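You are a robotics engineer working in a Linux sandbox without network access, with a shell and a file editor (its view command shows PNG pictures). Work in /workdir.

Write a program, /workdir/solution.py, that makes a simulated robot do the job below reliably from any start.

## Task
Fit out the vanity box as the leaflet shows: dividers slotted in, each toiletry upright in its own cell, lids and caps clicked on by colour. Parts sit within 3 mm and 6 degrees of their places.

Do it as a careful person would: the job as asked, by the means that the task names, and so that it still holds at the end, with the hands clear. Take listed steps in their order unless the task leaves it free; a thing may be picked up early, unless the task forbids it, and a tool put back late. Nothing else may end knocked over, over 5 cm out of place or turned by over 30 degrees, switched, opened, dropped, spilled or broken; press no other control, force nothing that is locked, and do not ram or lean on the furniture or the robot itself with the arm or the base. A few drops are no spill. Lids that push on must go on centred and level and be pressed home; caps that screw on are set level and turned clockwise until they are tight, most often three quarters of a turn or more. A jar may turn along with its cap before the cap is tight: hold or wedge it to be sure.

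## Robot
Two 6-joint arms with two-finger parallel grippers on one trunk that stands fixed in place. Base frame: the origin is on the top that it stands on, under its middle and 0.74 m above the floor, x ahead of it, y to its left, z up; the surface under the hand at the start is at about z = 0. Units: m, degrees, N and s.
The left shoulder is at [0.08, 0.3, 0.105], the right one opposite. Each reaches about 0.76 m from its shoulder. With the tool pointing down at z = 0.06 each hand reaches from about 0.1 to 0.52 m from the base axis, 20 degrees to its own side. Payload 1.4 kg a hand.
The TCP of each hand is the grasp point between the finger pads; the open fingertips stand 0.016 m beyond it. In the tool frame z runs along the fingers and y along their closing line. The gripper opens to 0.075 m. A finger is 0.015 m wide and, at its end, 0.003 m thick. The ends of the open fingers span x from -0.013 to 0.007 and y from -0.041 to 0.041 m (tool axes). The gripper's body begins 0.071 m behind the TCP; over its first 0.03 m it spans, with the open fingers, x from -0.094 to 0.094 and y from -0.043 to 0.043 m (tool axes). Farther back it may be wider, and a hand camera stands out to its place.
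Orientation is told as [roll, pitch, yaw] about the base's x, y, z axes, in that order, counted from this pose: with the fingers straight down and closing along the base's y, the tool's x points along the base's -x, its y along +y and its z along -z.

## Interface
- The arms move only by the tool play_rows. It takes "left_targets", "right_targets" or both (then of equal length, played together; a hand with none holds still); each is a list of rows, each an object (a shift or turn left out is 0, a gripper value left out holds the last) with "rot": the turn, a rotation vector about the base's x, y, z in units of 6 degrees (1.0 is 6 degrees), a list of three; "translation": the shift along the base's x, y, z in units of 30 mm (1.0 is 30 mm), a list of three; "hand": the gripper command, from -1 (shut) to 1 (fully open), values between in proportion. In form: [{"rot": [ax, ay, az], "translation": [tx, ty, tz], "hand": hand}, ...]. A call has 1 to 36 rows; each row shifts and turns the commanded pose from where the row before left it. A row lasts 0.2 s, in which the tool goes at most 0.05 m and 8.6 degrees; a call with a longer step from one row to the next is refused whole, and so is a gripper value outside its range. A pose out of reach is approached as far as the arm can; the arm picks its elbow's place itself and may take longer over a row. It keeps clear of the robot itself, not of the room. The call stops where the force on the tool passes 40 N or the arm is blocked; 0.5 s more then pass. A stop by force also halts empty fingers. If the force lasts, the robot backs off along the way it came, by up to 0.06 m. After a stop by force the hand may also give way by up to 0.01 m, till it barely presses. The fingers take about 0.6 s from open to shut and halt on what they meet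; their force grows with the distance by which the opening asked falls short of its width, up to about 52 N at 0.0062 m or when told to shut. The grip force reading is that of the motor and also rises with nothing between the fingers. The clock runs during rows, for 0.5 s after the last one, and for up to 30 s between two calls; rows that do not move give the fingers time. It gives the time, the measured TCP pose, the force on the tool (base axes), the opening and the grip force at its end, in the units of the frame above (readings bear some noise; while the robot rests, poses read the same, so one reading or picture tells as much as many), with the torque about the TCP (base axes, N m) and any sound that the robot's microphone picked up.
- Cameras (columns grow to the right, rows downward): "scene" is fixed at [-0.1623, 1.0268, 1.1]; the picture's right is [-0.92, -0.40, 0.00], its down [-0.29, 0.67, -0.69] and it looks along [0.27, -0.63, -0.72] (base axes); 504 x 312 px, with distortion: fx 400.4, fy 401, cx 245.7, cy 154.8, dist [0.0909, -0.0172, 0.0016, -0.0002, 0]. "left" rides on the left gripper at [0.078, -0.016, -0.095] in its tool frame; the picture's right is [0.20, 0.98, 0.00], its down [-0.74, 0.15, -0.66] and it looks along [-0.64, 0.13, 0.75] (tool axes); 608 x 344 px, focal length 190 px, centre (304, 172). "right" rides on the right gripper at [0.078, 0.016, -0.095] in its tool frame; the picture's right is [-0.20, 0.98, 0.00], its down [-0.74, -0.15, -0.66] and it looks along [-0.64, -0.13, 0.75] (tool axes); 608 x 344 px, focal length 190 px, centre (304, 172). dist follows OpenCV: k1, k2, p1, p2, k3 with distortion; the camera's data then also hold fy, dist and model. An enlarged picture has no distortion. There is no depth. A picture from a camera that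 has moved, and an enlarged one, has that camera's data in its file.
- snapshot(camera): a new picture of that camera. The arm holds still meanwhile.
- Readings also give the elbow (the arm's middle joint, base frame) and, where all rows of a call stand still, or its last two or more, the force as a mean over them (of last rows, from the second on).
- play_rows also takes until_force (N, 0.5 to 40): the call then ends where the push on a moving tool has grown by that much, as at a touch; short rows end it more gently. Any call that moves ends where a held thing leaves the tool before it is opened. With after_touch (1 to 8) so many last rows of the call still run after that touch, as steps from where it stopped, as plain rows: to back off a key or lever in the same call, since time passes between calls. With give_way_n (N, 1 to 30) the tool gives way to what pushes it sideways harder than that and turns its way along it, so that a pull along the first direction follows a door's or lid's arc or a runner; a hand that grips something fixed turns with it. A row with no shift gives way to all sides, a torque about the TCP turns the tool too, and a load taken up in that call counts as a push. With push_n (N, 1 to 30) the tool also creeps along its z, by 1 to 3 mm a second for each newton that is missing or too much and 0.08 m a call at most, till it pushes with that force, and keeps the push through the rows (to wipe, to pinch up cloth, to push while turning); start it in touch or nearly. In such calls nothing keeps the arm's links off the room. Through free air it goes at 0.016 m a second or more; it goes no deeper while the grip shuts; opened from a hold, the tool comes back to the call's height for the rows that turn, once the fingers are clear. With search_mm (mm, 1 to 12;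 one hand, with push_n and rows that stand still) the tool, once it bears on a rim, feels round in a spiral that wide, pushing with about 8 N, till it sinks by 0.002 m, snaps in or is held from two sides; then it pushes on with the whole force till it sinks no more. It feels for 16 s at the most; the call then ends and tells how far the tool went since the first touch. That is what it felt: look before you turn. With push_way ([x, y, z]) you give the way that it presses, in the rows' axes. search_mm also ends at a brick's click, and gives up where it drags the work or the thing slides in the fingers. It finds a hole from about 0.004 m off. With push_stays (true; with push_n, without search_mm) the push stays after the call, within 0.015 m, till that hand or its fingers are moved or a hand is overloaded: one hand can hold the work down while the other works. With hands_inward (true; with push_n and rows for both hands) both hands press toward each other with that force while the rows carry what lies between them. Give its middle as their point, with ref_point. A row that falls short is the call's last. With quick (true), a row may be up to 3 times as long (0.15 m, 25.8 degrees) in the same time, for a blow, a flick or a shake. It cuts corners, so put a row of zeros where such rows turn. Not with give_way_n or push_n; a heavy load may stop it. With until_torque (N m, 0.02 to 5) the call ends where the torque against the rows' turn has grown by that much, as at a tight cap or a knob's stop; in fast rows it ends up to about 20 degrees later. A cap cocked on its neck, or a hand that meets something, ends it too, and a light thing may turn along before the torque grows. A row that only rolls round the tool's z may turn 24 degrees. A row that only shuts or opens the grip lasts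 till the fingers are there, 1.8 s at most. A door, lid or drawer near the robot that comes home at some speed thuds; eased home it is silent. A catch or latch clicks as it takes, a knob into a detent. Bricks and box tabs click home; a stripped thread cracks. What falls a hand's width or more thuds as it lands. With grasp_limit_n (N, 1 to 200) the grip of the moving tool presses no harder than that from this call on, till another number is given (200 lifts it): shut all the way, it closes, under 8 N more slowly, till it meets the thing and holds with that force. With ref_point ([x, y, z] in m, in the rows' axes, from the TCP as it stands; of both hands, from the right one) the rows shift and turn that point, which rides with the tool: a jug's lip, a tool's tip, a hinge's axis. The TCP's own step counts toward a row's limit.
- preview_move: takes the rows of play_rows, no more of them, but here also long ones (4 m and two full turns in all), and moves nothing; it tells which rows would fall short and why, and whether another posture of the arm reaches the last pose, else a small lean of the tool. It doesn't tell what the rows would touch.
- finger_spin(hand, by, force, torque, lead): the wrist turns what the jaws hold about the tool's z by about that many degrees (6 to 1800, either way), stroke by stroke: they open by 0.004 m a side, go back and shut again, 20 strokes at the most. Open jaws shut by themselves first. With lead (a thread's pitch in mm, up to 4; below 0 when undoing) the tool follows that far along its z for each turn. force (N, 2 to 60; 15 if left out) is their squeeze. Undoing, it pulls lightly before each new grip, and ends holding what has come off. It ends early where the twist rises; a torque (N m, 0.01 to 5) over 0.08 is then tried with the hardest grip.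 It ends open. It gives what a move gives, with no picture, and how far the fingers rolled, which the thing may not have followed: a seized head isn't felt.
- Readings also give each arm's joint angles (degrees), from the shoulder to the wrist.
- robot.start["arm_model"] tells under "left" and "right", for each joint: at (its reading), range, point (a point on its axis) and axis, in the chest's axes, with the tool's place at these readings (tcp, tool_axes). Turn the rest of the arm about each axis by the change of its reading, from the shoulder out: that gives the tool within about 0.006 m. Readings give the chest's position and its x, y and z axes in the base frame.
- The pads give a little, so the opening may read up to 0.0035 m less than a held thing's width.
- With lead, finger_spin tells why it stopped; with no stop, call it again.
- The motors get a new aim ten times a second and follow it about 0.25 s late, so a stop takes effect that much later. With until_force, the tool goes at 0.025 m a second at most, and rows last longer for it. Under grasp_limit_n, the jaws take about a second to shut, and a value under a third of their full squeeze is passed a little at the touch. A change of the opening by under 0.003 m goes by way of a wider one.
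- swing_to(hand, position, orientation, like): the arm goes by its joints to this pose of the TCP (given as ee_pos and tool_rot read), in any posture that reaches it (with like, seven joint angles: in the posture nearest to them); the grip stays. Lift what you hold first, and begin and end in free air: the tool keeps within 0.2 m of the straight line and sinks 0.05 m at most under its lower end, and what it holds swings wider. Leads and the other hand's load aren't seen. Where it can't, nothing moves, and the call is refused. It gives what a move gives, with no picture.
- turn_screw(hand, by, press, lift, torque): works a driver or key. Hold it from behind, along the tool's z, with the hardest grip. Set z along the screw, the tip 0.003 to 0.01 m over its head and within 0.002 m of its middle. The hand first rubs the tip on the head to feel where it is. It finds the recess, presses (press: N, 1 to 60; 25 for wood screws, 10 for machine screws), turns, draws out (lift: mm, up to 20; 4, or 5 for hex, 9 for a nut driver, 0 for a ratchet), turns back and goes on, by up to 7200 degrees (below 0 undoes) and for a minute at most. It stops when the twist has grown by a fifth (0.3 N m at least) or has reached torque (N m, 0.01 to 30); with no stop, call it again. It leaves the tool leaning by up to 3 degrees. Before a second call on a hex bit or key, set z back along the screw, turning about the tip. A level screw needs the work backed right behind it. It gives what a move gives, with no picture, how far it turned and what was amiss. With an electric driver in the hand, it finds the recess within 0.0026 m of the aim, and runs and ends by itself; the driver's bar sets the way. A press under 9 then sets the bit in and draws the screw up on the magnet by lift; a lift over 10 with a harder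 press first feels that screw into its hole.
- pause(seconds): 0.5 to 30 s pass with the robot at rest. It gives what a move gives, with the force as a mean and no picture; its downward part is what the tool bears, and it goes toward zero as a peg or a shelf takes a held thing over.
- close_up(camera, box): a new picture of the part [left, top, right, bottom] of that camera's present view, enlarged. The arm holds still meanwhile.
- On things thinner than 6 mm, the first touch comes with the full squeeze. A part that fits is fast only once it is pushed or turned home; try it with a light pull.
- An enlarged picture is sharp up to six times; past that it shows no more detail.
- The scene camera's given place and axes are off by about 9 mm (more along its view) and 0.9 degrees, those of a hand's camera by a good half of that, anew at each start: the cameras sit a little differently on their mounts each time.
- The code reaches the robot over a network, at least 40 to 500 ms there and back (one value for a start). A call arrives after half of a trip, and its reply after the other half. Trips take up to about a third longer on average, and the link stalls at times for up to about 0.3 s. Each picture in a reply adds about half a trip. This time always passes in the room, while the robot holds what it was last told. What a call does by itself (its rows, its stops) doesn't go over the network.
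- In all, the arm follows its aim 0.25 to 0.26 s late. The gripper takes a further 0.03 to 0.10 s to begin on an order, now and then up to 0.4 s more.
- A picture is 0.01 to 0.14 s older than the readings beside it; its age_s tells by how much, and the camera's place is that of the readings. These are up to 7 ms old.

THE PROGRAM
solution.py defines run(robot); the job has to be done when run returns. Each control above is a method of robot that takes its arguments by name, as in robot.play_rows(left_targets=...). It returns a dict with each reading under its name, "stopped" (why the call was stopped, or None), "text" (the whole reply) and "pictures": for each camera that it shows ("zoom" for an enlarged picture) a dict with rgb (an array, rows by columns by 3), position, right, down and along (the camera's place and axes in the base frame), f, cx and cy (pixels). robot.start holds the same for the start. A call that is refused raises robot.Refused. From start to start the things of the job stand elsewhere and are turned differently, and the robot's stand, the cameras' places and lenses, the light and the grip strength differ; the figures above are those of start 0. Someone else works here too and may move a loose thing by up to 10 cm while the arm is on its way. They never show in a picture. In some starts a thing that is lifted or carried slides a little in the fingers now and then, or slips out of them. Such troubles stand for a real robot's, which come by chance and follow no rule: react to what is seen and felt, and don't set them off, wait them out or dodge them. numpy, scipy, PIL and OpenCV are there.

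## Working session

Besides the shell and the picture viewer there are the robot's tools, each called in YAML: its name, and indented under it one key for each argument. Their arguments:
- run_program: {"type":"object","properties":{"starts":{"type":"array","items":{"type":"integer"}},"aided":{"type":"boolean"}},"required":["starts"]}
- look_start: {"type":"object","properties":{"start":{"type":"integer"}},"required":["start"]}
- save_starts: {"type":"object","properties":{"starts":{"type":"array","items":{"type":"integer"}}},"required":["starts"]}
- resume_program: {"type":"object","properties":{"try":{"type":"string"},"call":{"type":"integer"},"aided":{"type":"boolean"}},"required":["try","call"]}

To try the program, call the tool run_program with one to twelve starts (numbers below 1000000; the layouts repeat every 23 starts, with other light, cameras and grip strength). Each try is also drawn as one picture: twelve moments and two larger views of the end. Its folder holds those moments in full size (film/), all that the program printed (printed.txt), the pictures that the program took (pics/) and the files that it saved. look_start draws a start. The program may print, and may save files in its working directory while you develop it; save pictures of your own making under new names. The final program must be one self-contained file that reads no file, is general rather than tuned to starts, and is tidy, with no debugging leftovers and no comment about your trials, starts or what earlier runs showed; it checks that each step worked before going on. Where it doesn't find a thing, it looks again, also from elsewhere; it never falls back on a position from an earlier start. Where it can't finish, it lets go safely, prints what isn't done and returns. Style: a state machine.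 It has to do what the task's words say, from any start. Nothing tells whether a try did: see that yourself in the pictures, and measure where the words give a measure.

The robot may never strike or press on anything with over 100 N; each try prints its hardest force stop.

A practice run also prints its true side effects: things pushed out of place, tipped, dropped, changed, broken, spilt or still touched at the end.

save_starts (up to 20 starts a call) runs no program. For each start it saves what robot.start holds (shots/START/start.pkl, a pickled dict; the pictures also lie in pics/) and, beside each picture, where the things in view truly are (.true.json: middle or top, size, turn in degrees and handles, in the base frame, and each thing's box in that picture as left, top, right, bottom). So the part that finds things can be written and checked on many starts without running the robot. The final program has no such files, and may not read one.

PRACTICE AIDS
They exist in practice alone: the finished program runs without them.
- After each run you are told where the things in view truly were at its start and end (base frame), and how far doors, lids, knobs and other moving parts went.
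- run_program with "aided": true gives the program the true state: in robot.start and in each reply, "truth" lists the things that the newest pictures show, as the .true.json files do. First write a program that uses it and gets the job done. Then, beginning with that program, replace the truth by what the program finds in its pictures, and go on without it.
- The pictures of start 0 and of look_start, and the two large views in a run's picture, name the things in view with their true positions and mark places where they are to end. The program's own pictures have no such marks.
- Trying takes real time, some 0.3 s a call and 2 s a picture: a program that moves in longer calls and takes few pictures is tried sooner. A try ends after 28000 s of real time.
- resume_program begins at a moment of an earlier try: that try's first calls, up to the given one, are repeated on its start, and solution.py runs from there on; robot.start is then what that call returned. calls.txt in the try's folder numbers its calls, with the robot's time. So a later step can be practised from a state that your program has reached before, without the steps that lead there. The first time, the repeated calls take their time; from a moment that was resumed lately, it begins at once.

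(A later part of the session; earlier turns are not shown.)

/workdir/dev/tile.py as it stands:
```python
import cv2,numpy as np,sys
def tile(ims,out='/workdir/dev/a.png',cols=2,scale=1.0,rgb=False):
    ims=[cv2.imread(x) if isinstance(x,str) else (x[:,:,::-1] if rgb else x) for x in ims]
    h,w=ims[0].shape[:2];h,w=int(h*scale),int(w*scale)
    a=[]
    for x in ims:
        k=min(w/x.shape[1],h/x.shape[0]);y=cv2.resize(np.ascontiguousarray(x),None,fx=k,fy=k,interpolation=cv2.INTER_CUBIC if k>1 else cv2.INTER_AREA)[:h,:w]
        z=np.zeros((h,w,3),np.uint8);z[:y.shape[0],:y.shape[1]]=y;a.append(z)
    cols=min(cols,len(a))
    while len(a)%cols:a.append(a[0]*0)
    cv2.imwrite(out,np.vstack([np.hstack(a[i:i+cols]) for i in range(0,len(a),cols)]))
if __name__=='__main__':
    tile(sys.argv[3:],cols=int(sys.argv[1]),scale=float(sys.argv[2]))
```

```bash
cd /workdir; cat src/e_view.py src/f_kinematics.py src/h_search.py
```

```text
# ---------------------------------------------------------------- pictures and the fitting of shapes to them

def project(X, f, centre):
    """The pixels of points in a camera's frame; far outside the picture for those behind it."""
    return np.where(X[..., 2:] > 5 * MM, f * X[..., :2] / np.maximum(X[..., 2:], MM) + centre, -1e4)


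class View:
    """A picture with its camera's pose T (x right, y down, z along the sight).

    riders are the things that move with the camera, in its frame; robot is the rest of the robot as it stood.
    """

    def __init__(self, rgb, f, centre, T, white):
        self.rgb, self.f, self.centre, self.T = rgb, f, np.asarray(centre, float), T
        self.size = np.array(rgb.shape[1::-1])
        self.soft = cv2.GaussianBlur(np.float32(rgb), (0, 0), 0.7)
        self.riders, self.robot = [], []
        self.balance(white)

    def balance(self, white):
        self.white, self.likes, self.half = np.asarray(white, np.float32), {}, None

    @property
    def hiders(self):
        return [thing.at(self.T @ thing.T) for thing in self.riders] + self.robot

    @property
    def eye(self):
        return self.T[:3, 3]

    def local(self, points):
        return (points - self.eye) @ self.T[:3, :3]

    def project(self, points):
        return project(self.local(points), self.f, self.centre)

    def inside(self, uv, border=0):
        return ((uv >= border) & (uv <= self.size - 1 - border)).all(-1)

    def rays(self, uv):
        xy = (np.asarray(uv, float) - self.centre) / self.f
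        return unit(np.concatenate([xy, np.ones_like(xy[..., :1])], -1)) @ self.T[:3, :3].T

    def on_level(self, uv, z):
        """Where the sight through pixels meets the height z."""
        rays = self.rays(uv)
        return self.eye + rays * (z - self.eye[2]) / np.minimum(rays[..., 2:], -0.02)

    @cached_property
    def palette(self):
        """The picture's colours, and for each pixel which of them it has."""
        shifts = np.array([16, 8, 0])
        codes, index = np.unique(np.rint(self.soft).astype(int) @ (1 << shifts), return_inverse=True)
        return np.float32(codes[:, None] >> shifts & 255), np.int32(index).reshape(self.soft.shape[:2])

    def like(self, paint, at=...):
        """How well the pixels at (rows, columns) suit a paint."""
        colours, index = self.palette
        if paint not in self.likes:
            self.likes[paint] = likeness(tones(colours, self.white), paint)
        return self.likes[paint][index[at]]

    def coarser(self, halvings):
        """The same view with fewer pixels."""
        if not halvings:
            return self
        if self.half is None:
            w, h = self.size // 2
            rgb = cv2.resize(np.float32(self.rgb[:2 * h, :2 * w]), (w, h), interpolation=cv2.INTER_AREA)
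            self.half = View(rgb, self.f / 2, (self.centre - 0.5) / 2, self.T, self.white)
        self.half.T = self.T
        return self.half.coarser(halvings - 1)


def sample(image, uv):
    uv = np.asarray(uv, np.float32)
    grid = uv.reshape(len(uv), -1, 2)
    out = cv2.remap(image, grid, None, cv2.INTER_LINEAR, borderMode=cv2.BORDER_REPLICATE)
    return out.reshape(uv.shape[:-1] + image.shape[2:])


def expected_edges(view, thing, world, most=260):
    """Points on the thing's visible edges: place, pixel, direction across, paints on either side; and the edges' length."""
    lines = apply(thing.T, thing.shape.lines(apply(inv(thing.T), view.eye)))
    pieces = np.ceil(norm(lines[:, 1] - lines[:, 0]) / (8 * MM) + 1e-9).astype(int)
    line = np.repeat(np.arange(len(lines)), pieces)
    step = ((lines[:, 1] - lines[:, 0]) / pieces[:, None])[line]
    starts = lines[line, 0] + step * (np.arange(len(line)) - np.repeat(np.cumsum(pieces) - pieces, pieces))[:, None]
    a, b = view.project(starts), view.project(starts + step)
    lengths = np.where(view.inside(a, -20) & view.inside(b, -20), norm(b - a), 0)
    ends = np.cumsum(lengths)
    gap = max(2.5, ends[-1] / (4 * most))
    marks = np.arange(gap / 2, ends[-1], gap)
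    k = np.searchsorted(ends, marks)
    points = starts[k] + step[k] * (1 - (ends[k] - marks) / lengths[k])[:, None]
    uv, across = view.project(points), unit(b - a)[k, ::-1] * [1, -1]
    keep = view.inside(uv, 3)
    if keep.any():
        keep[keep] = cast(world, view.eye, view.rays(uv[keep]))[1] > norm(points[keep] - view.eye) - 1.5 * MM
    points, uv, across = points[keep], uv[keep], across[keep]
    if not len(points):
        return points, uv, across, np.zeros((0, 2), int), 0.0
    beside = uv[:, None] + across[:, None] * np.array([-2.2, -0.6, 0.6, 2.2])[:, None]
    which, depth, normal, paint = (x.reshape((len(uv), 4) + x.shape[1:])
                                   for x in cast(world, view.eye, view.rays(beside.reshape(-1, 2))))
    depth = np.minimum(depth, 9)
    own = (which[:, 1:3] == world.index(thing)).any(1)
    edge = ((paint[:, 1] != paint[:, 2]) | (np.sum(normal[:, 1] * normal[:, 2], 1) < 0.8)
            | (np.abs(depth[:, 1] - depth[:, 2]) > 0.08 * depth[:, 1]))
    clean = (paint[:, 0] == paint[:, 1]) & (paint[:, 2] == paint[:, 3])
    labels = (paint[:, 1:3] == PAINT["label"]).any(1) & (which[:, 1] == which[:, 2])
    keep = np.flatnonzero(own & edge & clean & ~labels)
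    length, keep = gap * len(keep), keep[np.linspace(0, len(keep) - 1, min(most, len(keep))).astype(int)]
    return points[keep], uv[keep], across[keep], paint[keep][:, 1:3], length


def seen_edges(view, uv, across, paints, reach):
    """Up to three edges in the picture across each expected one: their offsets in pixels and their merits."""
    t = np.arange(-reach - 3, reach + 3.1, 0.5)
    path = uv[:, None] + across[:, None] * t[:, None]
    along = (across[:, ::-1] * [1, -1])[:, None]
    colour = sum(sample(view.soft, path + k * along) for k in (-1.2, 0, 1.2)) / (3 * view.white)
    change = norm(colour[:, 2:] - colour[:, :-2])[:, 3:-3]
    level = colour.mean(2)[:, 4:-4]
    sides = np.ones((2, 2) + change.shape)
    tone = tones(colour, np.ones(3))
    for side in (0, 1):
        for paint in np.unique(paints[:, side]):
            rows = paints[:, side] == paint
            like = likeness(tone[rows], PAINT_NAMES[paint], shade=True)
            sides[side, 0, rows], sides[side, 1, rows] = like[:, :-8], like[:, 8:]
    suits = (0.06 + sides[0, 0]) * (0.06 + sides[1, 1])
    vague = np.array([PAINTS[name] is None for name in PAINT_NAMES])[paints]
    suits *= np.where(vague[:, 1:] & ~vague[:, :1], 1 - 0.75 * sides[0, 1], 1)
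    suits *= np.where(vague[:, :1] & ~vague[:, 1:], 1 - 0.75 * sides[1, 0], 1)
    contrast = (change / (0.035 + 0.06 * level)) ** 2
    merit = (suits * contrast / (1 + contrast))[:, 1:-1]
    before, here, after = change[:, :-2], change[:, 1:-1], change[:, 2:]
    merit = np.where((here > before) & (here >= after) & view.inside(path[:, 5:-5], 1), merit, 0)
    offset = t[5:-5] + 0.25 * np.clip((before - after) / np.minimum(before - 2 * here + after, -1e-9), -1, 1)
    best = np.argsort(-merit, 1)[:, :3]
    return np.take_along_axis(offset, best, 1), np.take_along_axis(merit, best, 1)


def firmness(shift, turn, frame=np.eye(4)):
    """The information matrix of a pose known to so many mm and degrees (one number, or one for each axis of a frame)."""
    axes = np.kron(np.eye(2), frame[:3, :3])
    return axes @ np.diag(np.r_[np.ones(3) * shift * MM, np.ones(3) * turn * DEG] ** -2.0) @ axes.T


def stages_for(view, thing, error):
    """The stages of a fit that begins up to so many mm off."""
    pixels = error * MM * view.f / norm(thing.centre - view.eye)
    halvings = int(np.clip(np.ceil(np.log2(pixels / 6)), 0, 3))
    return [(halvings, 7)] + [(h, 5) for h in range(halvings, -1, -1)] + [(0, 2.5)]


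class Fit:
    """Moves cameras and things until the things' edges lie on those in the pictures.

    free maps a view or a thing to the firmness of its present pose; marks are things that stay put.
    Each stage tells how often the pictures are halved and how many pixels away an edge is sought.
    For each thing, length then tells how many pixels of edge should show, and share how much of that does.
    """

    def __init__(self, views, world, free, marks=(), stages=((1, 7), (0, 5), (0, 2.5))):
        self.views, self.world, self.movers = views, world, list(free)
        self.things = [m for m in self.movers if m not in views] + list(marks)
        self.guess = [m.T for m in self.movers]
        self.prior = block_diag(*free.values())
        self.gained, self.share, self.length = 0 * self.prior, {}, {}
        for halvings, reach in stages:
            self.step(halvings, reach)

    def slopes(self, view, focal, thing, points, across):
        """How the movers' twists shift the points across their edges, in pixels."""
        X = view.local(points)
        push = focal / X[:, 2:] * np.c_[across, -np.sum(across * X[:, :2], 1) / X[:, 2]] @ view.T[:3, :3].T
        J = np.zeros((len(points), len(self.prior)))
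        for i, mover in enumerate(self.movers):
            if mover is view or mover is thing:
                J[:, 6 * i:6 * i + 6] = (1 if mover is thing else -1) * np.c_[push, np.cross(points - mover.T[:3, 3], push)]
        return J

    def step(self, halvings, reach):
        found = []
        self.share, self.length = dict.fromkeys(self.things, 0.0), dict.fromkeys(self.things, 0.0)
        for view in self.views:
            coarse, world = view.coarser(halvings), view.hiders + self.world
            for i, thing in enumerate(self.things):
                points, uv, across, paints, length = expected_edges(coarse, thing, world)
                self.length[thing] += length
                if len(uv):
                    blur = np.hypot(0.5, 0.15 * MM * coarse.f / norm(points - view.eye))
                    worth = min(1, 40 / len(uv)) / blur ** 2
                    found.append((self.slopes(view, coarse.f, thing, points, across), np.full(len(uv), i), worth)
                                 + seen_edges(coarse, uv, across, paints, reach))
        if not found:
            return
        J, owner, worth, offset, merit = (np.concatenate(x) for x in zip(*found))
        strayed = np.concatenate([twist_to(guess, m.T) for guess, m in zip(self.guess, self.movers)])
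        move = np.zeros(len(self.prior))
        for width in np.geomspace(reach * 0.7, max(0.6, reach / 6), 9):
            weight = merit * np.exp(-0.5 * ((offset - (J @ move)[:, None]) / width) ** 2)
            weight *= worth[:, None] / (weight.sum(1, keepdims=True) + 0.12) / max(1.0, width / 1.5) ** 2
            self.gained = J.T @ (J * weight.sum(1)[:, None])
            move = np.linalg.solve(self.gained + self.prior, J.T @ (weight * offset).sum(1) - self.prior @ strayed)
        for i, mover in enumerate(self.movers):
            mover.T = nudged(mover.T, move[6 * i:6 * i + 6])
        close = np.abs(offset - (J @ move)[:, None]) < 1.1
        matched = np.minimum((merit * close).max(1) / 0.3, 1)
        for i, thing in enumerate(self.things):
            if self.length[thing]:
                self.share[thing] = matched[owner == i].mean()

    def doubt(self, mover):
        """The covariance of a mover's twist."""
        i = 6 * self.movers.index(mover)
        return np.linalg.inv(self.gained + self.prior)[i:i + 6, i:i + 6]


# ---------------------------------------------------------------- the arms' kinematics (radians)

UPPER_ARM, FOREARM, ELBOW_KINK, WRIST_LINK = 0.264, 0.2522, 13.76 * DEG, 0.074
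TCP_FROM_WRIST = np.array([0.044, 0.0, 0.1653])
JOINT_LOW = np.array([-148, -88, 2, -88, 2, -118]) * DEG
JOINT_HIGH = np.array([173, 118, 175, 88, 178, 118]) * DEG
DOWN = np.diag([-1.0, 1.0, -1.0])


def shoulder_axis(side):
    return np.array([0.06, 0.3 * SIDES[side], 0.105])


def chain(side, q):
    """For joint angles (..., 6): a point on each joint's axis, the axes, and the tool's pose."""
    s, q = SIDES[side], np.asarray(q, float)
    base = spin(2, -s * q[..., 0])
    upper, fore = base @ spin(1, q[..., 1]), base @ spin(1, q[..., 1] + q[..., 2] - ELBOW_KINK)
    link = base @ spin(1, q[..., 1:4].sum(-1))
    R = link @ spin(0, -s * (q[..., 4] - np.pi / 2)) @ spin(2, -s * q[..., 5])
    root = shoulder_axis(side) + 0 * base[..., 0]
    shoulder = root + 0.02 * base[..., 0]
    elbow = shoulder + UPPER_ARM * upper[..., 2]
    knuckle = elbow + FOREARM * fore[..., 2]
    wrist = knuckle + WRIST_LINK * link[..., 2]
    T = pose(wrist + R @ TCP_FROM_WRIST, R)
    axes = [-s * base[..., 2], base[..., 1], base[..., 1], base[..., 1], -s * link[..., 0], -s * R[..., 2]]
    return np.stack([root, shoulder, elbow, knuckle, wrist, wrist], -2), np.stack(axes, -2), T


def forward(side, q):
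    return chain(side, q)[2]


def inverse(side, T):
    """Joint angles for tool poses (..., 4, 4); NaN where the arm is too short."""
    s, R = SIDES[side], T[..., :3, :3]
    wrist = T[..., :3, 3] - R @ TCP_FROM_WRIST - shoulder_axis(side)
    bearing = np.arctan2(wrist[..., 1], wrist[..., 0])
    local = spin(2, -bearing) @ R
    pitch = np.arctan2(local[..., 0, 2], local[..., 2, 2]) % (2 * np.pi)
    roll = -np.arcsin(np.clip(local[..., 1, 2], -1, 1))
    rest = spin(0, -roll) @ spin(1, -pitch) @ local
    u = np.hypot(wrist[..., 0], wrist[..., 1]) - 0.02 - WRIST_LINK * np.sin(pitch)
    v = wrist[..., 2] - WRIST_LINK * np.cos(pitch)
    cos = (u * u + v * v - UPPER_ARM ** 2 - FOREARM ** 2) / (2 * UPPER_ARM * FOREARM)
    bend = np.arccos(np.where(np.abs(cos) <= 1, cos, np.nan))
    lift = np.arctan2(u, v) - np.arctan2(FOREARM * np.sin(bend), UPPER_ARM + FOREARM * np.cos(bend))
    return np.stack([-s * bearing, lift, bend + ELBOW_KINK, pitch - lift - bend - ELBOW_KINK,
                     np.pi / 2 - s * roll, -s * np.arctan2(rest[..., 1, 0], rest[..., 0, 0])], -1)


def joint_room(q):
    """How far the joints are from their ends, the elbow from straight and the wrist from the first axis.

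    It is an angle, below zero where there is no such posture.
    """
    bend = q[..., 2] - ELBOW_KINK
    out = UPPER_ARM * np.sin(q[..., 1]) + FOREARM * np.sin(q[..., 1] + bend) + WRIST_LINK * np.sin(q[..., 1:4].sum(-1))
    ends = np.minimum(q - JOINT_LOW, JOINT_HIGH - q).min(-1)
    return np.nan_to_num(np.min([ends, bend - 20 * DEG, (out - 0.03) / 0.25], 0), nan=-1.0)


def jacobian(side, q):
    """The tool's twist for a turn of each joint."""
    points, axes, T = chain(side, q)
    return np.c_[np.cross(axes, T[:3, 3] - points), axes].T


def weight_torques(side, q):
    """Roughly what the arm's own weight asks of each joint, in N m."""
    points, axes, T = chain(side, q)
    masses = [(1, 1.5, (points[..., 1, :] + points[..., 2, :]) / 2), (2, 1.0, (points[..., 2, :] + points[..., 3, :]) / 2),
              (3, 0.8, points[..., 4, :]), (5, 0.75, T[..., :3, 3] + T[..., :3, :3] @ [-0.04, 0, -0.09])]
    torque = np.zeros(np.shape(q))
    for last, mass, at in masses:
        lever = np.cross(at[..., None, :] - points, -9.81 * mass * EZ)
        torque[..., :last + 1] += np.sum(lever * axes, -1)[..., :last + 1]
    return torque


def tool_pose(p, yaw, tilt=0.0, roll=0.0):
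    """The tool pointing down, leant by tilt toward the heading yaw; its camera is on the side it leans away from."""
    return pose(p, rot(yaw * EZ) @ rot(-tilt * EY) @ rot(roll * EX) @ DOWN)




LINK_RADII = np.array([42] + [36] * 5 + [42, 36] + [30] * 4 + [38, 36, 34, 34]) * MM


def link_balls(side, q):
    """Centres (..., 16, 3) of balls of LINK_RADII that cover the arm from the shoulder to the wrist."""
    points, axes, _ = chain(side, q)
    shoulder, elbow, knuckle, wrist = (points[..., k, :] for k in (1, 2, 3, 4))
    bend = elbow + 0.06 * unit(np.cross(knuckle - elbow, axes[..., 2, :]))
    outward = SIDES[side] * axes[..., 4, :]
    balls = [shoulder + (elbow - shoulder) * k / 6 for k in range(7)] + [bend + (knuckle - bend) * k / 5 for k in range(6)]
    return np.stack(balls + [wrist, wrist + 0.04 * outward, wrist + 0.07 * outward], -2)
# ---------------------------------------------------------------- finding things by their colours

class Evidence:
    """What a view says about where a thing may be, beside the things that are known already."""

    def __init__(self, view, known):
        self.view = view
        w, h = view.size // 4
        grid = np.stack(np.meshgrid(np.arange(w), np.arange(h)), -1).reshape(-1, 2) * 4 + 1.5
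        _, depth, _, paints = cast(view.hiders + known, view.eye, view.rays(grid))
        self.depth, self.usual = np.minimum(depth, 9).reshape(h, w), np.zeros(view.rgb.shape[:2], np.float32)
        for paint in np.unique(paints):
            name = PAINT_NAMES[paint]
            where = cv2.dilate(np.uint8(paints == paint).reshape(h, w), np.ones((3, 3)))
            where = cv2.resize(where, tuple(view.size), interpolation=cv2.INTER_NEAREST)
            self.usual = np.maximum(self.usual, where * (view.like(name) if PAINTS[name] else np.float32(0.6)))

    def news(self, paint, at):
        """How well the pixels at (rows, columns) suit a paint and not the known things."""
        return self.view.like(paint, at) * (1 - self.usual[at])

    def pixels(self, uv):
        uv = np.clip(uv + 0.5, 0, self.view.size // 4 * 4 - 1).astype(int)
        return uv[..., 1], uv[..., 0]

    def weigh(self, thing, poses):
        """For each pose: the area that speaks for it less the area that speaks against it, and the area in sight.

        A thing should show its own paints, and they should end at its outline.
        """
        view, (points, normals, paints, area) = self.view, thing.shape.skin
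        local = (inv(view.T) @ poses).astype(np.float32)
        X = apply(local, points.astype(np.float32))
        distance = np.sqrt(np.einsum("...i,...i", X, X))
        facing = -np.einsum("...i,...i", X, normals.astype(np.float32) @ local[:, :3, :3].transpose(0, 2, 1))
        uv = project(X, view.f, view.centre.astype(np.float32))
        v, u = self.pixels(uv)
        shown = area * np.maximum(facing, 0) / distance * (view.inside(uv) & (self.depth[v // 4, u // 4] > distance - 6 * MM))
        worth = np.zeros(shown.shape, np.float32)
        for paint in np.unique(paints):
            name, at = PAINT_NAMES[paint], (v[:, paints == paint], u[:, paints == paint])
            like = view.like(name, at) if PAINTS[name] else np.maximum(view.like("white", at), view.like(thing.paint, at)).clip(0.55)
            worth[:, paints == paint] = like * (2 - self.usual[at]) - 1
        ways = np.c_[np.cos(np.arange(10) * 36 * DEG), np.sin(np.arange(10) * 36 * DEG)].astype(np.float32)
        ring = np.take_along_axis(uv, (uv @ ways.T).argmax(1)[..., None], 1)
        ring = ring + ways * (2 + 4 * MM * view.f / distance.mean(1))[:, None, None]
        around = self.news(thing.paint, self.pixels(np.concatenate([ring, (ring + np.roll(ring, 1, 1)) / 2], 1)))
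        seen = shown.sum(1)
        return (shown * worth).sum(1) - 0.8 * around.mean(1) * seen, seen

    def votes(self, points, paints):
        """How well each point shows one of the paints, and whether it is in sight at all."""
        X = self.view.local(points)
        uv = project(X, self.view.f, self.view.centre)
        v, u = self.pixels(uv)
        seen = self.view.inside(uv) & (self.depth[v // 4, u // 4] > norm(X) - 6 * MM)
        return np.max([self.news(paint, (v, u)) for paint in paints], 0) * seen, seen


def weigh(evidence, thing, poses):
    """The merit of each pose in several views: about 1 at best, and small if little is in sight."""
    weight, seen = np.sum([each.weigh(thing, poses) for each in evidence], 0)
    return weight / (0.3 * seen + 0.7 * len(evidence) * len(thing.shape.skin[0]) * thing.shape.skin[3] / 4)


def tally(evidence, paints, xs, ys, heights):
    """For a grid of points: the votes of all the views for some paints, and how many views see each point."""
    grid = np.stack(np.meshgrid(xs, ys, heights, indexing="ij"), -1)
    return np.sum([each.votes(grid, paints) for each in evidence], 0)


def likely_places(evidence, thing, low, high, count):
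    """For each of a thing's cues, the places within an area at which the views agree best in showing it."""
    pitch = max(8 * MM, thing.reach / 8)
    heights = np.linspace(12 * MM, max(12 * MM, thing.shape.bounds[1][2]), 1 + int(thing.shape.bounds[1][2] / (2 * pitch)))
    xs, ys = (np.arange(a, b, pitch) for a, b in zip(low, high))
    places = []
    for cue in thing.cues:
        votes, seen = tally(evidence, [cue], xs, ys, heights)
        score = cv2.GaussianBlur((votes / (seen + 1)).max(2) ** 2, (0, 0), 0.25 * thing.reach / pitch)
        for _ in range(count):
            i, j = np.unravel_index(score.argmax(), score.shape)
            place = np.array([xs[i], ys[j]])
            if score[i, j] > 0.01 and all(norm(place - other) > 0.4 * thing.reach for other in places):
                places.append(place)
            score[np.hypot(xs[:, None] - xs[i], ys - ys[j]) < 0.02 + thing.reach] = 0
    return places


def grounded(thing, centres, R, ground):
    """Poses with the middle over the centres and the lowest corner at the height of the ground."""
    T = pose(np.c_[centres[:, :2], ground], R)
    T[:, :2, 3] -= (R @ thing.middle)[:, :2]
    T[:, 2, 3] -= (thing.shape.corners @ R[:, 2].T).min(0)
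    return T


def search(evidence, thing, place, rest, rng, ground=(0.0, 0.0), turn=np.pi):
    """The merit and the best pose of a thing that rests in some way near a place; poses are drawn and bred."""
    tilt, play, roll = np.array(rest) * DEG
    spread = 6 * MM + 0.3 * thing.reach
    drawn = rng.normal([*place, 0, np.mean(ground), tilt], [spread, spread, turn, np.ptp(ground), play], (300, 5))
    for shrink in (0.4, 0.25, 0.12, 0.06, 0):
        drawn[:, 3] = np.clip(drawn[:, 3], *ground)
        poses = grounded(thing, drawn, spin(2, drawn[:, 2]) @ spin(0, drawn[:, 4]) @ spin(2, roll), drawn[:, 3])
        merit = weigh(evidence, thing, poses)
        order = np.argsort(-merit)
        elite = drawn[order[:10]]
        step = shrink * np.array([spread, spread, min(turn, 0.9), 2 * np.ptp(ground), play])
        drawn = np.vstack([elite, np.repeat(elite, 9, 0) + rng.normal(0, step, (90, 5))])
    return merit[order[0]], poses[order[0]]
```

```bash
cd /workdir; cat src/i_paths.py src/j_calibration.py; cat dev/hooks.py dev/recorder.py dev/xa.py dev/t4.py dev/p1.py res.sh build.sh
```

```text
# ---------------------------------------------------------------- clearance, paths and places to look from

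FAR = 0.05


def segment_distance(points, a, b):
    along = np.clip(np.sum((points - a) * (b - a), -1) / np.sum((b - a) ** 2, -1), 0, 1)
    return norm(points - a - along[..., None] * (b - a))


def gaps(centres, radii, obstacles):
    """For sets of balls (sets, balls, 3): how far each set stays from the obstacles, up to FAR."""
    least = np.full(len(centres), FAR)
    flat, sizes = centres.reshape(-1, 3), np.tile(radii, len(centres))
    if not len(flat):
        return least
    low, high = flat.min(0) - radii.max() - FAR, flat.max(0) + radii.max() + FAR
    for thing in obstacles:
        corners = thing.corners
        bottom, top = corners.min(0), corners.max(0)
        if (bottom < high).all() and (top > low).all():
            near = np.flatnonzero(flat[:, 2] - sizes < top[2] + FAR / 2)
            near = near[(np.abs(flat[near] - (bottom + top) / 2) - sizes[near, None] < (top - bottom + FAR) / 2).all(1)]
            if len(near):
                np.minimum.at(least, near // len(radii), thing.distance(flat[near]) - sizes[near])
    return least


def clearance(arm, postures, obstacles, width, thinning=1):
    """How far the arm stays from the obstacles, the table and itself in each posture, up to FAR.

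    The links and the bulk of the hand count as larger than they are, the fingers do not.
    """
    centres, radii = hand_balls(arm.side, round(width / MM))
    keep = (radii > 0) | (np.arange(len(radii)) // 2 % thinning == 0)
    hand = apply(arm.hand_at(postures), centres[keep])
    links = apply(arm.base, link_balls(arm.side, postures))
    balls, sizes = np.concatenate([hand, links[:, 3:]], 1), np.r_[radii[keep], LINK_RADII[3:] + 4 * MM]
    return np.min([gaps(balls, sizes, obstacles), (balls[..., 2] - sizes).min(1), own_clearance(arm, postures, width)], 0)


def own_clearance(arm, postures, width):
    """How far the hand stays from where the robot, going by its motors, takes it to meet its own arm."""
    (centres, radii), motors = hand_balls(arm.side, round(width / MM)), arm.motors_for(postures)
    keep = (radii > 0) | (np.arange(len(radii)) % 13 < 2)
    hand, links = apply(forward(arm.side, motors), centres[keep]), link_balls(arm.side, motors)
    upper = (segment_distance(hand, links[:, :1], links[:, 6:7]) - radii[keep]).min(1) - 0.054
    return np.minimum(upper, segment_distance(hand[:, -1], links[:, 7], links[:, 12]) - 0.045)


def load_clearance(thing, poses, obstacles):
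    """How far a thing stays from the obstacles and the table at each pose."""
    points = apply(poses, np.vstack([thing.shape.skin[0][:110], thing.shape.corners[::1 + len(thing.shape.corners) // 50]]))
    return np.minimum(gaps(points, np.zeros(points.shape[1]), obstacles), points[..., 2].min(1))


def room_for(arm, postures, obstacles, width):
    """The clearance of the arm and of what it holds."""
    least = clearance(arm, postures, obstacles, width, 3)
    if arm.held:
        least = np.minimum(least, load_clearance(arm.held, arm.hand_at(postures) @ arm.hold, obstacles))
    return least


def rise(arm, q, height, way=EZ):
    """Postures 10 mm apart that take the hand straight up from q, leaning it outward only as far as the arm needs that."""
    T, postures = arm.hand_at(q), [q]
    wrist = apply(T, -TCP_FROM_WRIST) - shoulder_axis(arm.side)
    axis, lean = unit(np.cross(wrist, EZ)), 0.0
    for up in np.arange(0.01, height + 1e-6, 0.01):
        leans = lean + np.arange(0, 9, 1.0) * DEG
        options = arm.posture_for(pose(T[:3, 3] + up * way, np.array([rot(axis * a) for a in leans]) @ T[:3, :3]))
        good = np.flatnonzero(arm.room(options) > min(2 * DEG, arm.room(q)))
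        if not len(good):
            break
        lean = leans[good[0]]
        postures.append(options[good[0]])
    return np.array(postures)


def between(a, b):
    count = int(np.abs(b - a).max() / (3 * DEG)) + 1
    return a + (b - a) * np.arange(1, count + 1)[:, None] / count


def plan_path(arm, goal, obstacles, width, rng, detour=False):
    """Postures and speeds that take the arm to the goal: up, across in the clear, and down; a detour is a random way."""
    def free(postures):
        return room_for(arm, postures, obstacles, width)

    def ways_up(q):
        postures = rise(arm, q, 0.18)
        room = free(postures)
        hemmed = np.flatnonzero(room < min(room[0] - 2 * MM, 6 * MM))
        top = hemmed[0] if len(hemmed) else len(postures)
        clear = np.flatnonzero(room[:top] >= min(WANTED_GAP, room[:top].max()))
        return [postures[:k + 1] for k in sorted({min(clear[0] + more, clear[-1]) for more in (0, 4, 9, 18)})]

    def tucked(q):
        return np.r_[q[0], TUCKED[1:4], q[4:]]

    ups, downs = ways_up(arm.posture), ways_up(goal)
    tries = sorted(([up, [], down] for up in ups for down in downs), key=lambda way: len(way[0]) + len(way[2]))
    for up, down in ((ups[0], downs[0]), (ups[-1], downs[-1])):
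        a, b = up[-1], down[-1]
        tries += [[up, vias, down] for vias in ([tucked((a + b) / 2)], [tucked(a), tucked(b)], [tucked(a)], [tucked(b)])]
    if detour:
        tries = []
    for k in range(80):
        up, down = ups[rng.integers(len(ups))], downs[rng.integers(len(downs))]
        ends = [up[-1], down[-1]] if k % 2 else [(up[-1] + down[-1]) / 2]
        vias = [q + (tucked(q) - q) * rng.uniform() + rng.normal(0, [0.2, 0.2, 0.3, 0.4, 0.3, 0.5]) for q in ends]
        if arm.room(np.array(vias)).min() > 3 * DEG:
            tries.append([up, vias, down])
    best = None
    for up, vias, down in tries:
        keys = [up[-1], *vias, down[-1]]
        across = np.vstack([up[-1:]] + [between(a, b) for a, b in zip(keys, keys[1:])])
        room = free(across)
        gone = np.r_[0, np.cumsum(norm(np.diff(arm.hand_at(across)[:, :3, 3], axis=0)))]
        wanted = np.minimum(WANTED_GAP, np.minimum(room[0] + 0.15 * gone, room[-1] + 0.15 * (gone[-1] - gone)) - MM)
        lack = (wanted - room).max() + (arm.room(across).min() < min(0, arm.room(across[0])))
        if best is None or lack < best[0]:
            best = lack, up, across, down
        if lack <= 0:
            break
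    lack, up, across, down = best
    if lack > 0.6 * WANTED_GAP:
        raise Trouble("no clear way")
    speeds = np.r_[[0.45] * (len(up) - 1), [1.0 if lack <= 0 else 0.5] * (len(across) - 1), [0.45] * (len(down) - 1)]
    return np.vstack([up[1:], across[1:], down[-2::-1] if len(down) > 1 else down[:0]]), speeds


WANTED_GAP = 22 * MM
TUCKED = np.array([0, -45, 120, 55, 90, 0]) * DEG


def viewpoint(arm, points, obstacles, hiders, rng, distance=0.25, elevation=55, unlike=(), facing=()):
    """A posture from which the hand's camera sees the points, and what is amiss with it as a cost.

    unlike lists postures to differ from, facing the directions from which the points are best seen.
    """
    count, target = 8000, points.mean(0)
    rising = np.clip(rng.normal(elevation, 14, count), 12, 88) * DEG
    bearing = rng.uniform(-np.pi, np.pi, count)
    away = distance * np.exp(rng.normal(0, 0.25, count))
    sight = spin(2, bearing) @ spin(1, np.pi / 2 + rising) @ spin(2, rng.uniform(-np.pi, np.pi, count))
    R = sight @ spin(0, -rng.uniform(12, 32, count) * DEG) @ spin(1, rng.normal(0, 14, count) * DEG)
    cameras = pose(target - away[:, None] * sight[..., 2], R)
    postures = arm.posture_for(cameras @ inv(arm.mount))
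    good = arm.room(postures) > 5 * DEG
    postures, cameras = postures[good], cameras[good]
    X = np.einsum("nkj,nji->nki", points - cameras[:, None, :3, 3], cameras[:, :3, :3])
    framed = (np.abs(project(X, arm.focal, 0)) < arm.size / 2 - 8).all(-1)
    cost = (3 * (1 - framed.mean(1)) + np.abs(np.log(away[good] / distance)) + np.abs(rising[good] / DEG - elevation) / 40
            + 0.12 * norm(postures - arm.posture))
    if len(unlike):
        cost -= np.minimum(cdist(postures, np.array(unlike)).min(1), 1.5)
    if len(facing):
        cost += 2 * (1 - (unit(cameras[:, :3, 3] - target) @ np.transpose(facing)).max(1))
    order = []
    for batch in np.array_split(np.argsort(cost), 1 + len(cost) // 80):
        if len(order) < 25:
            order += list(batch[room_for(arm, postures[batch], obstacles, arm.width) > WANTED_GAP])
    order = np.array(order[:30], int)
    if not len(order):
        if distance > 0.9:
            raise Trouble("no place to look from")
        return viewpoint(arm, points, obstacles, hiders, rng, 1.25 * distance, max(25, elevation - 8), unlike, facing)
    for k in order:
        eye, hand = cameras[k, :3, 3], cameras[k] @ inv(arm.mount)
        depth = cast(hiders + hand_things(arm.side, hand, arm.width), eye, unit(points - eye))[1]
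        cost[k] += 3 * np.mean(framed[k] & (depth < norm(points - eye) - 8 * MM))
    return postures[order[cost[order].argmin()]], cost[order].min()


def lookout(arm, cells, need, obstacles, hiders, rng):
    """The posture that shows the most of the cells that need to be seen, and how well it shows each."""
    def quality(cameras):
        X = np.einsum("nkj,nji->nki", cells - cameras[:, None, :3, 3], cameras[:, :3, :3])
        uv, distance = project(X, arm.focal, arm.centre), norm(X)
        framed = ((uv > 10) & (uv < arm.size - 10)).all(-1)
        u, v = (np.clip(uv, 0, arm.size - 1) // 8).astype(int).transpose(2, 0, 1)
        return framed * open_sight[v, u] * np.minimum(1, 0.4 / distance) ** 2 * np.minimum(1, 1.3 * cameras[:, 2:3, 3] / distance)

    uv = np.stack(np.meshgrid(*(np.arange(4, n + 8, 8) for n in arm.size)), -1)
    rays = unit(np.dstack([(uv - arm.centre) / arm.focal, np.ones(uv.shape[:2])])) @ arm.mount[:3, :3].T
    hidden = cast(hand_things(arm.side, np.eye(4), arm.width), arm.mount[:3, 3], rays.reshape(-1, 3))[0] >= 0
    open_sight = 1 - cv2.dilate(np.uint8(hidden).reshape(uv.shape[:2]), np.ones((3, 3)))
    postures = rng.uniform([-100, -60, 30, 130, 45, -110], [100, 40, 150, 235, 135, 110], (3000, 6)) * DEG
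    postures[:, 3] -= postures[:, 1] + postures[:, 2]
    postures = postures[arm.room(postures) > 5 * DEG]
    postures = postures[room_for(arm, postures, obstacles, arm.width) > WANTED_GAP][:700]
    cameras = arm.hand_at(postures) @ arm.mount
    shown, effort = quality(cameras), 1 + 0.06 * norm(postures - arm.posture)
    best = np.argsort(-shown @ need / effort)[:40]
    for k in best:
        to = cells - cameras[k, :3, 3]
        shown[k] *= cast(hiders + [arm.limbs(postures[k])], cameras[k, :3, 3], unit(to))[1] > norm(to)
    k = best[(shown[best] @ need / effort[best]).argmax()]
    return postures[k], shown[k]
# ---------------------------------------------------------------- calibration

def table_colour(views):
    """The colour that the table has in a camera: the commonest near-grey where the table should be."""
    pixels = []
    for view in views:
        grid = np.stack(np.meshgrid(*(np.arange(2, n, 4) for n in view.size)), -1).reshape(-1, 2)
        x, y, _ = view.on_level(grid, 0).T
        pixels.append(view.rgb[grid[:, 1], grid[:, 0]][(x > -0.05) & (x < 0.5) & (np.abs(y) < 0.4)])
    pixels = np.float32(np.vstack(pixels))
    pixels = pixels[pixels.mean(1) > 0.6 * np.percentile(pixels.mean(1), 85)]
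    chroma, grey = pixels / pixels.mean(1, keepdims=True), np.array([1.0, 1.06, 0.92])
    for within in (0.15, 0.08, 0.05, 0.03, 0.03):
        near = norm(chroma - grey) <= max(within, np.percentile(norm(chroma - grey), 3))
        grey = np.median(chroma[near], 0)
    return np.median(pixels[near], 0)


def root_of(information):
    return np.linalg.cholesky(information).T


class Calibration:
    """Finds the arms' errors and the box's place from how the cameras saw the box and the fingers."""

    def __init__(self, arms, room):
        self.arms, self.room, self.box = arms, room, room.box
        self.sightings, self.mounts = {arm: [] for arm in arms}, {arm: [] for arm in arms}

    def add_fingers(self, shot):
        arm = shot.arm
        own = View(shot.rgb, shot.f, shot.centre, arm.given_mount, shot.white)
        hand = hand_things(arm.side, np.eye(4), shot.stance[arm][1])
        fit = Fit([own], hand, {own: firmness(5, 0.5)}, hand[:2], ((1, 7), (1, 5), (0, 5), (0, 2.5)))
        self.mounts[arm].append((min(fit.share.values()), twist_to(arm.given_mount, own.T), fit.gained + fit.prior))

    def box_poses(self, shot, rough):
        """Where the box may be for a view: where it is known to be, then where its colours put it."""
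        if self.box.T is not None:
            yield self.box.T
        if rough:
            evidence = self.room.evidence([shot], self.box)
            places = likely_places(evidence, self.box, (0.12, -0.4), (0.55, 0.4), 2)
            for _, T, _ in self.room.candidates(evidence, self.box, places)[:1]:
                yield from (T @ flat_pose(0, 0, quarter * np.pi / 2) for quarter in (0, 1))

    def add_box(self, shot):
        """Fits a camera's pose to the box and, if that works, learns from it."""
        rough, camera, found = len(self.sightings[shot.arm]) < 5, shot.T, [(0.45, None)]
        for T in self.box_poses(shot, rough):
            if self.box.T is not None and np.cos(heading(T[:, 0]) - heading(self.box.T[:, 0])) < 0:
                T = T @ flat_pose(0, 0, np.pi)
            box = self.box.at(T)
            for stages in ((((2, 6), (1, 7), (1, 4)),) if rough else ()) + (((0, 5), (0, 2.5), (0, 2.5)),):
                fit = Fit([shot], [box] + self.room.stands, {shot: firmness(20, 4) if rough else firmness(6, 1.2)}, [box], stages)
            if fit.length[box] > 200:
                found.append((fit.share[box], (T, shot.T, fit.doubt(shot))))
            shot.T = camera
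            if T is self.box.T and fit.share[box] > 0.6:
                break
        best = max(found, key=lambda each: each[0])[1]
        shot.note = np.round(max(f[0] for f in found), 2)  # dev
        if best:
            T, camera, doubt = best
            turn = np.kron(np.eye(2), T[:3, :3])
            doubt = turn.T @ doubt @ turn + np.linalg.inv(firmness(0.8, 0.12))
            self.sightings[shot.arm].append((shot.stance[shot.arm][0], inv(T) @ camera, root_of(np.linalg.inv(doubt))))
            if self.box.T is None:
                self.box.T = T
            self.solve()

    def misfits(self, x):
        box, misfits = flat_pose(*x[:3]), []
        for arm, errors in zip(self.arms, x[3:].reshape(-1, len(USUAL_ERRORS))):
            misfits.append(0.5 * (errors - USUAL_ERRORS) / ERROR_SPREAD)
            if self.mounts[arm]:
                _, twists, informations = zip(*sorted(self.mounts[arm], key=lambda mount: -mount[0])[:5])
                misfits.append(root_of(np.mean(informations, 0)) @ (errors[MOUNT] - np.median(twists, 0)))
            if self.sightings[arm]:
                motors, cameras, roots = map(np.array, zip(*self.sightings[arm]))
                off = twist_to(inv(box) @ arm.camera_for(motors, errors), cameras)
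                misfits.append(0.5 * np.einsum("nij,nj->ni", roots, off).ravel())
        return np.concatenate(misfits)

    def solve(self):
        start = np.r_[self.box.T[:2, 3], heading(self.box.T[:, 0]), np.ravel([arm.errors for arm in self.arms])]
        scale = np.r_[0.01, 0.01, 0.02, np.tile(ERROR_SPREAD, len(self.arms))]
        x = least_squares(self.misfits, start, x_scale=scale, loss="soft_l1", max_nfev=25, ftol=1e-4).x
        self.box.T = flat_pose(*x[:3])
        for arm, errors in zip(self.arms, x[3:].reshape(-1, len(USUAL_ERRORS))):
            arm.errors = errors


# ---- development hooks
U6 = np.r_[[1e3] * 3, [1 / DEG] * 3]
LINES = []
def say(*a):
    t = REC.log[-1][2]['t'] if 'REC' in globals() and REC.log and not isinstance(REC.log[-1][2], str) and 't' in REC.log[-1][2] else 0
    with np.printoptions(suppress=True, linewidth=200): LINES.append(f"[{len(REC.log) + OFFSET0 if 'REC' in globals() else 0}] " + ' '.join(map(str, a)))
OFFSET0 = 0
def true_error(job, part):
    tr = job.rig.link.reading.get('truth')
    if not tr: return ''
    tr = tr['things'] if isinstance(tr, dict) else tr
    box = [t for t in tr if t['name'] == 'vanity box']; mine = [t for t in tr if t['name'] == part.name]
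    if box: job.true_box = flat_pose(*box[0]['centre'][:2], box[0]['yaw'] * DEG)
    if not mine or not hasattr(job, 'true_box'): return 'no truth'
    want = apply((part.host.home @ part.home) if part.host else part.home, part.middle)
    e = min((apply(inv(job.true_box), np.array(t['centre'])) - want for t in mine), key=norm)
    return f'TRUE {(e / MM).round(1)}'
STATES = {}
def checkpoint(job, state):
    import pickle
    room = job.room; things = [room.box, room.leaflet] + room.boards + room.parts
    leg = job.leg and {**job.leg.__dict__, 'arm': job.arms.index(job.leg.arm)}
    STATES[len(REC.log) + OFFSET0] = pickle.dumps(dict(state=state.__name__, T=[x.T for x in things], back=room.back, right=room.right, unsure=room.unsure,
        parts=[(p.placed, p.attempts) for p in room.parts], witness=job.witness and job.arms.index(job.witness), clicked=job.clicked, part=job.part and room.parts.index(job.part), leg=leg, seen=getattr(job, 'seen', None),
        arms=[dict(errors=a.errors, white=a.white, given_mount=a.given_mount, focal=a.focal, centre=a.centre, size=a.size, drift=a.drift, hold=a.hold, held=a.held and room.parts.index(a.held)) for a in job.arms],
        aims=job.rig.link.aims, reading={k: v for k, v in job.rig.link.reading.items() if k not in ('pictures', 'truth')}))
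    say('==', state.__name__, f"t={job.rig.link.reading['t']:.0f}")
    open('say.txt', 'w').write('\n'.join(LINES))
def restore(robot, S):
    class Proxy:
        Refused = robot.Refused
        start = {**S['reading'], 'pictures': {s: dict(position=[0, 0, 0], right=EX, down=EY, along=EZ, f=1, cx=1, cy=1, rgb=np.zeros((2, 2, 3))) for s in SIDES}}
        def __getattr__(s, n): return getattr(robot, n)
    job = Job(Proxy()); room = job.room; room.bound(S['back'], S['right']); room.unsure = S['unsure']
    for x, T in zip([room.box, room.leaflet] + room.boards + room.parts, S['T']): x.T = T
    for p, x in zip(room.parts, S['parts']): p.placed, p.attempts = x[:2]
    for p in room.parts:
        if p.host and p.placed: p.host.wear_cover()
    job.witness = None if S.get('witness') is None else job.arms[S['witness']]; job.clicked = S.get('clicked')
    for a, d in zip(job.arms, S['arms']): a.__dict__.update(d); a.held = None if d['held'] is None else room.parts[d['held']]
    job.rig.link.aims = S['aims']; job.part = None if S['part'] is None else room.parts[S['part']]; job.seen = S['seen']
    if S['leg']: job.leg = Leg.__new__(Leg); job.leg.__dict__.update(S['leg']); job.leg.arm = job.arms[S['leg']['arm']]
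    return job, getattr(job, S['state'])

def resumed(robot, folder, call):
    global OFFSET0
    import pickle
    OFFSET0 = call
    return restore(robot, pickle.loads(pickle.load(open(f'/workdir/runs/{folder}/log.pkl', 'rb'))['states'][call]))


# ---- development only
import pickle, time, traceback, resource
class Recorder:
    def __init__(s, robot):
        s.robot, s.start, s.Refused, s.log = robot, robot.start, robot.Refused, []
        s.pics = open('pics.bin', 'wb')
    def small(s, r):
        if isinstance(r, str): return r
        out = {}
        for n, p in (r.get('pictures') or {}).items():
            data = cv2.imencode('.png', np.ascontiguousarray(p['rgb']), [cv2.IMWRITE_PNG_COMPRESSION, 1])[1].tobytes()
            out[n] = {**p, 'rgb': (s.pics.tell(), len(data))}; s.pics.write(data)
        return {**r, 'pictures': out}
    def __getattr__(s, name):
        def call(**k):
            t = time.time()
            try:
                r = getattr(s.robot, name)(**k)
            except s.Refused as e:
                s.log.append((name, k, str(e), 0)); print('REFUSED', name, e); raise
            s.log.append((name, k, s.small(r), time.time() - t))
            if r['stopped']: print(f'   [{len(s.log)}] stopped:', r['stopped'][:110])
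            if 'hand out of reach' in r['text']: say('SHORT', r['text'].split('as the arm can:')[1][:110].split('\n')[0])
            return r
        return call
    def dump(s, **more):
        pickle.dump(dict(start=s.small(s.start), log=s.log, **more), open('log.pkl', 'wb')); s.pics.close()
_run = run
def run(robot):
    global REC, NOTES
    REC = Recorder(robot); NOTES = []; t = time.time(); c = time.process_time()
    try:
        _run(REC)
    except Exception:
        print(traceback.format_exc()[-900:])
    finally:
        print(f'calls {len(REC.log)} pics {sum(n in ("snapshot", "close_up") for n, *_ in REC.log)} real {time.time() - t:.0f} cpu {time.process_time() - c:.0f} MB {resource.getrusage(0).ru_maxrss // 1000}')
        REC.dump(notes=NOTES, states=STATES, offset=OFFSET0); open('say.txt', 'w').write('\n'.join(LINES))
ATTEMPTS = 3
from mock import *
import core,time
n=int(sys.argv[1]);m=Mock(n)
class R: log=[]
core.REC=R;core.checkpoint=lambda j,s:print('==',s.__name__);core.say=lambda *a:print(*a)
D=pickle.load(open(f'room{n}.pkl','rb'));job=Job(m);room=job.room;room.bound(D['back'],D['right']);room.unsure=False
for x,T in zip([room.box,room.leaflet]+room.boards+room.parts,D['T']): x.T=T
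for a in job.arms: a.errors[OFFSET]=m.err[a.side];a.white=np.array([150,158,138.])
room.box.T=m.things[0].T;left=[t for t in m.things if isinstance(t,Part)]
for p in room.parts:
    q=min([t for t in left if t.name==p.name],key=lambda t:norm(t.centre-p.centre),default=None)
    if q: p.T=q.T;left.remove(q)
    elif p.T is not None: q=leaflet_parts()[room.parts.index(p)];q.T=p.T;m.things.append(q)
keep=list(map(int,sys.argv[2:]))
for i,p in enumerate(room.parts): p.attempts=0 if i in keep else 99
job.wake();job.run(job.choose)
from data import *
import time
for n in map(int,sys.argv[1:]):
    D=load(f'/workdir/runs/{"014" if n in (0,1,2,3,4,5,6,7,8,10,11) else "015"}_start{n}');link=Link(Replay(D));arms=link.arms
    for a,e in zip(arms,D['notes'][-1]['errors']): a.errors=e
    R=room_of(n);b,P,M=true_things(n,R.box.T);R.box.T=b.T;R.unsure=False;t=time.time()
    for p,q in zip(R.parts[4:],P[4:]):
        if q.T is not None:
            p.T=q.T;z=p.corners[:,2].min();p.T=shifted(p.T,EZ*((0.008 if z>0.004 else 0)-z))
    out=[]
    for p in R.parts:
        nm=p.name.split();nm=nm[0][:4]+nm[-1][0];s=''
        if p.T is None: p.T=R.goal(p);continue
        try:
            for k in range(4):
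                leg=plan_leg(p,R,arms);lean=-np.arctan2(-(leg.grip[:3,2]@(np.cross(leg.grip[:3,1],EZ))),-leg.grip[2,2])/DEG
                s+=f'{leg.arm.side[0].upper()}{lean:.0f}'+(f'({leg.note[0]:.0f})' if k==0 else '');p.T=leg.end
                if abs(p.T[2,2]+0.309)<.01: p.T=p.T@pose(R=rot(p.T[:3,:3].T@unit(np.cross(p.T[:3,2],EZ))*18*DEG));R.ground(p)
                if leg.final: break
            if k or leg.note[0]>9.5: out.append(nm+':'+s)
        except Trouble as e:
            out.append(nm+':FAIL'+s)
        p.T=R.goal(p)
    print(n,f'{time.time()-t:.0f}s',' '.join(out),flush=True)
#!/bin/bash
# res.sh FOLDER CALL [stop after part index] -> dev build that resumes there
cat > /workdir/dev/xr.py <<EOT


def run(robot):
    job, state = resumed(robot, '$1', $2)
    for p in job.room.parts[${3:-99}:]: p.attempts = 99
    job.run(state)
EOT
/workdir/build.sh dev /workdir/dev/xr.py
#!/bin/bash
# build.sh -> final solution.py ;  build.sh dev [extra.py ...] -> development build with hooks and the recorder
cd /workdir; if [ $# = 0 ]; then cat src/*.py | grep -v '  # dev$' > solution.py; else shift; cat src/*.py dev/hooks.py "$@" dev/recorder.py > solution.py; fi
python3 -c "import ast;ast.parse(open('/workdir/solution.py').read())"
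```

```bash
cd /workdir; ./build.sh dev; cd dev; cat core.py | head -60; (timeout 500 python3 p1.py 0 1 2 3 4 5 6 7 8 9 10 11 > o1.txt 2>&1 &) ; timeout 500 python3 p1.py 12 13 14 15 16 17 18 19 20 21 22 > o2.txt 2>&1; sleep 20; cat o1.txt o2.txt
```

```text
import glob,os,sys,pickle
sys.path.insert(0,'/workdir/dev')
from tile import tile
exec(compile(''.join(open(f).read() for f in sorted(glob.glob('/workdir/src/*.py'))+['/workdir/dev/hooks.py']),'/workdir/dev/all.py','exec'))
open('/workdir/dev/all.py','w').write(''.join(open(f).read() for f in sorted(glob.glob('/workdir/src/*.py'))+['/workdir/dev/hooks.py']))
np.set_printoptions(suppress=True,linewidth=170,precision=3)
def picT(c): 
    U,_,V=np.linalg.svd(np.array([c['right'],c['down'],c['along']]).T); return pose(c['position'],U@V)
def readT(r,side): return pose(r[side+'_ee_pos'],Rotation.from_euler('xyz',r[side+'_tool_rot'],degrees=True).as_matrix()@np.diag([-1.,1,-1]))
def draw(view,things,world,scale=2,gamma=0.8):
    im=cv2.resize(np.uint8(255*(view.rgb/255)**gamma),None,fx=scale,fy=scale,interpolation=cv2.INTER_CUBIC)
    for t in things:
        P,uv,ac,pa,_=expected_edges(view,t,world,500)
        for u in uv: cv2.circle(im,tuple(np.int32(np.round(((u+0.5)*scale-0.5)*16))),12,(255,0,255),-1,cv2.LINE_AA,4)
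    return im
class Lazy(dict):
    def __init__(s,p,path): super().__init__(p);s.path=path
    def __getitem__(s,k):
        v=super().__getitem__(k)
        if k!='rgb': return v
        f=open(s.path+'/pics.bin','rb');f.seek(v[0]);return cv2.imdecode(np.frombuffer(f.read(v[1]),np.uint8),1)
def load(path):
    """A recorded run: pictures decoded."""
    if not os.path.exists(path): path=sorted(glob.glob(f'/workdir/runs/{path}*'))[-1]
    D=pickle.load(open(path+'/log.pkl','rb'))
    for r in [D['start']]+[e[2] for e in D['log']]:
        if not isinstance(r,str):
            for k,p in r['pictures'].items():
                if isinstance(p['rgb'],tuple): r['pictures'][k]=Lazy(p,path)
                else: p['rgb']=cv2.imdecode(p['rgb'],1)
    return D
class Replay:
    """Answers the program's calls from a recorded run."""
    class Refused(Exception): pass
    class End(BaseException): pass
    def __init__(s,D,upto=None): s.start,s.log,s.i,s.upto=D['start'],D['log'],0,upto or len(D['log'])
    def __getattr__(s,name):
        def call(**k):
            if s.i>=s.upto or s.log[s.i][0]!=name: raise s.End(f'{s.i} {name}')
            r=s.log[s.i][2];s.i+=1
            if isinstance(r,str): raise s.Refused(r)
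            return r
        return call
U6=np.r_[[1e3]*3,[1/DEG]*3]
def truth(s):
    import json
    T={}
    for c in ['scene','left','right']:
        for t in json.load(open(f'/workdir/shots/{s%23}/pics/000_{c}.true.json'))['things']: T[(t['name'],tuple(t['centre']))]=t
    return list(T.values())
def views_of(D,tags=('cal','survey','wall')):
    link=Link(Replay(D));arms={s:Arm(link,s) for s in SIDES};end=D['notes'][-1];V=[]
    for a,e,w in zip(arms.values(),end['errors'],end['white']): a.errors,a.white=e,w
    for n in D['notes']:
        if n['tag'] in tags:
            a=arms[n['side']];p=list(D['log'][n['call']][2]['pictures'].values())[0]
            v=View(p['rgb'],p['f'],(p['cx']-.5,p['cy']-.5),a.camera_for(n['motors'],a.errors),a.white)
            v.hiders=hand_things(a.side,v.T@inv(a.mount),n.get('width',0.075));v.tag=n['tag'];V.append(v)
    return V,end['box']
def rectify(V,origin,ex,ey,nx,ny):
0 24s coldp:L55(10)
1 32s 
2 39s roseb:L110(17)L-35
3 27s 
4 21s 
5 105s hairb:L125(16)R-35 cottt:R110(17)L-35 hennc:R110(17)R45 balmp:R-45(13)R8
6 20s 
7 37s cottt:R-45(13)L16 coldp:R0(10)L16 balmp:L55(10)
8 25s 
9 44s roseb:L110(17)R-35
10 33s hennc:R45(11)L8 facel:FAIL
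12 82s rosec:R145(17)L-45 balmp:R16(10)L0
13 26s balml:FAIL
14 29s roseb:L45(11)R8
15 25s 
16 24s 
17 53s hairb:L125(16)R-35 facep:R25(10)L8
18 54s talct:L90(16)R-35 rosec:R90(17)L-45 balmp:R25(10)L0
19 29s 
20 26s 
21 19s 
22 25s 
```

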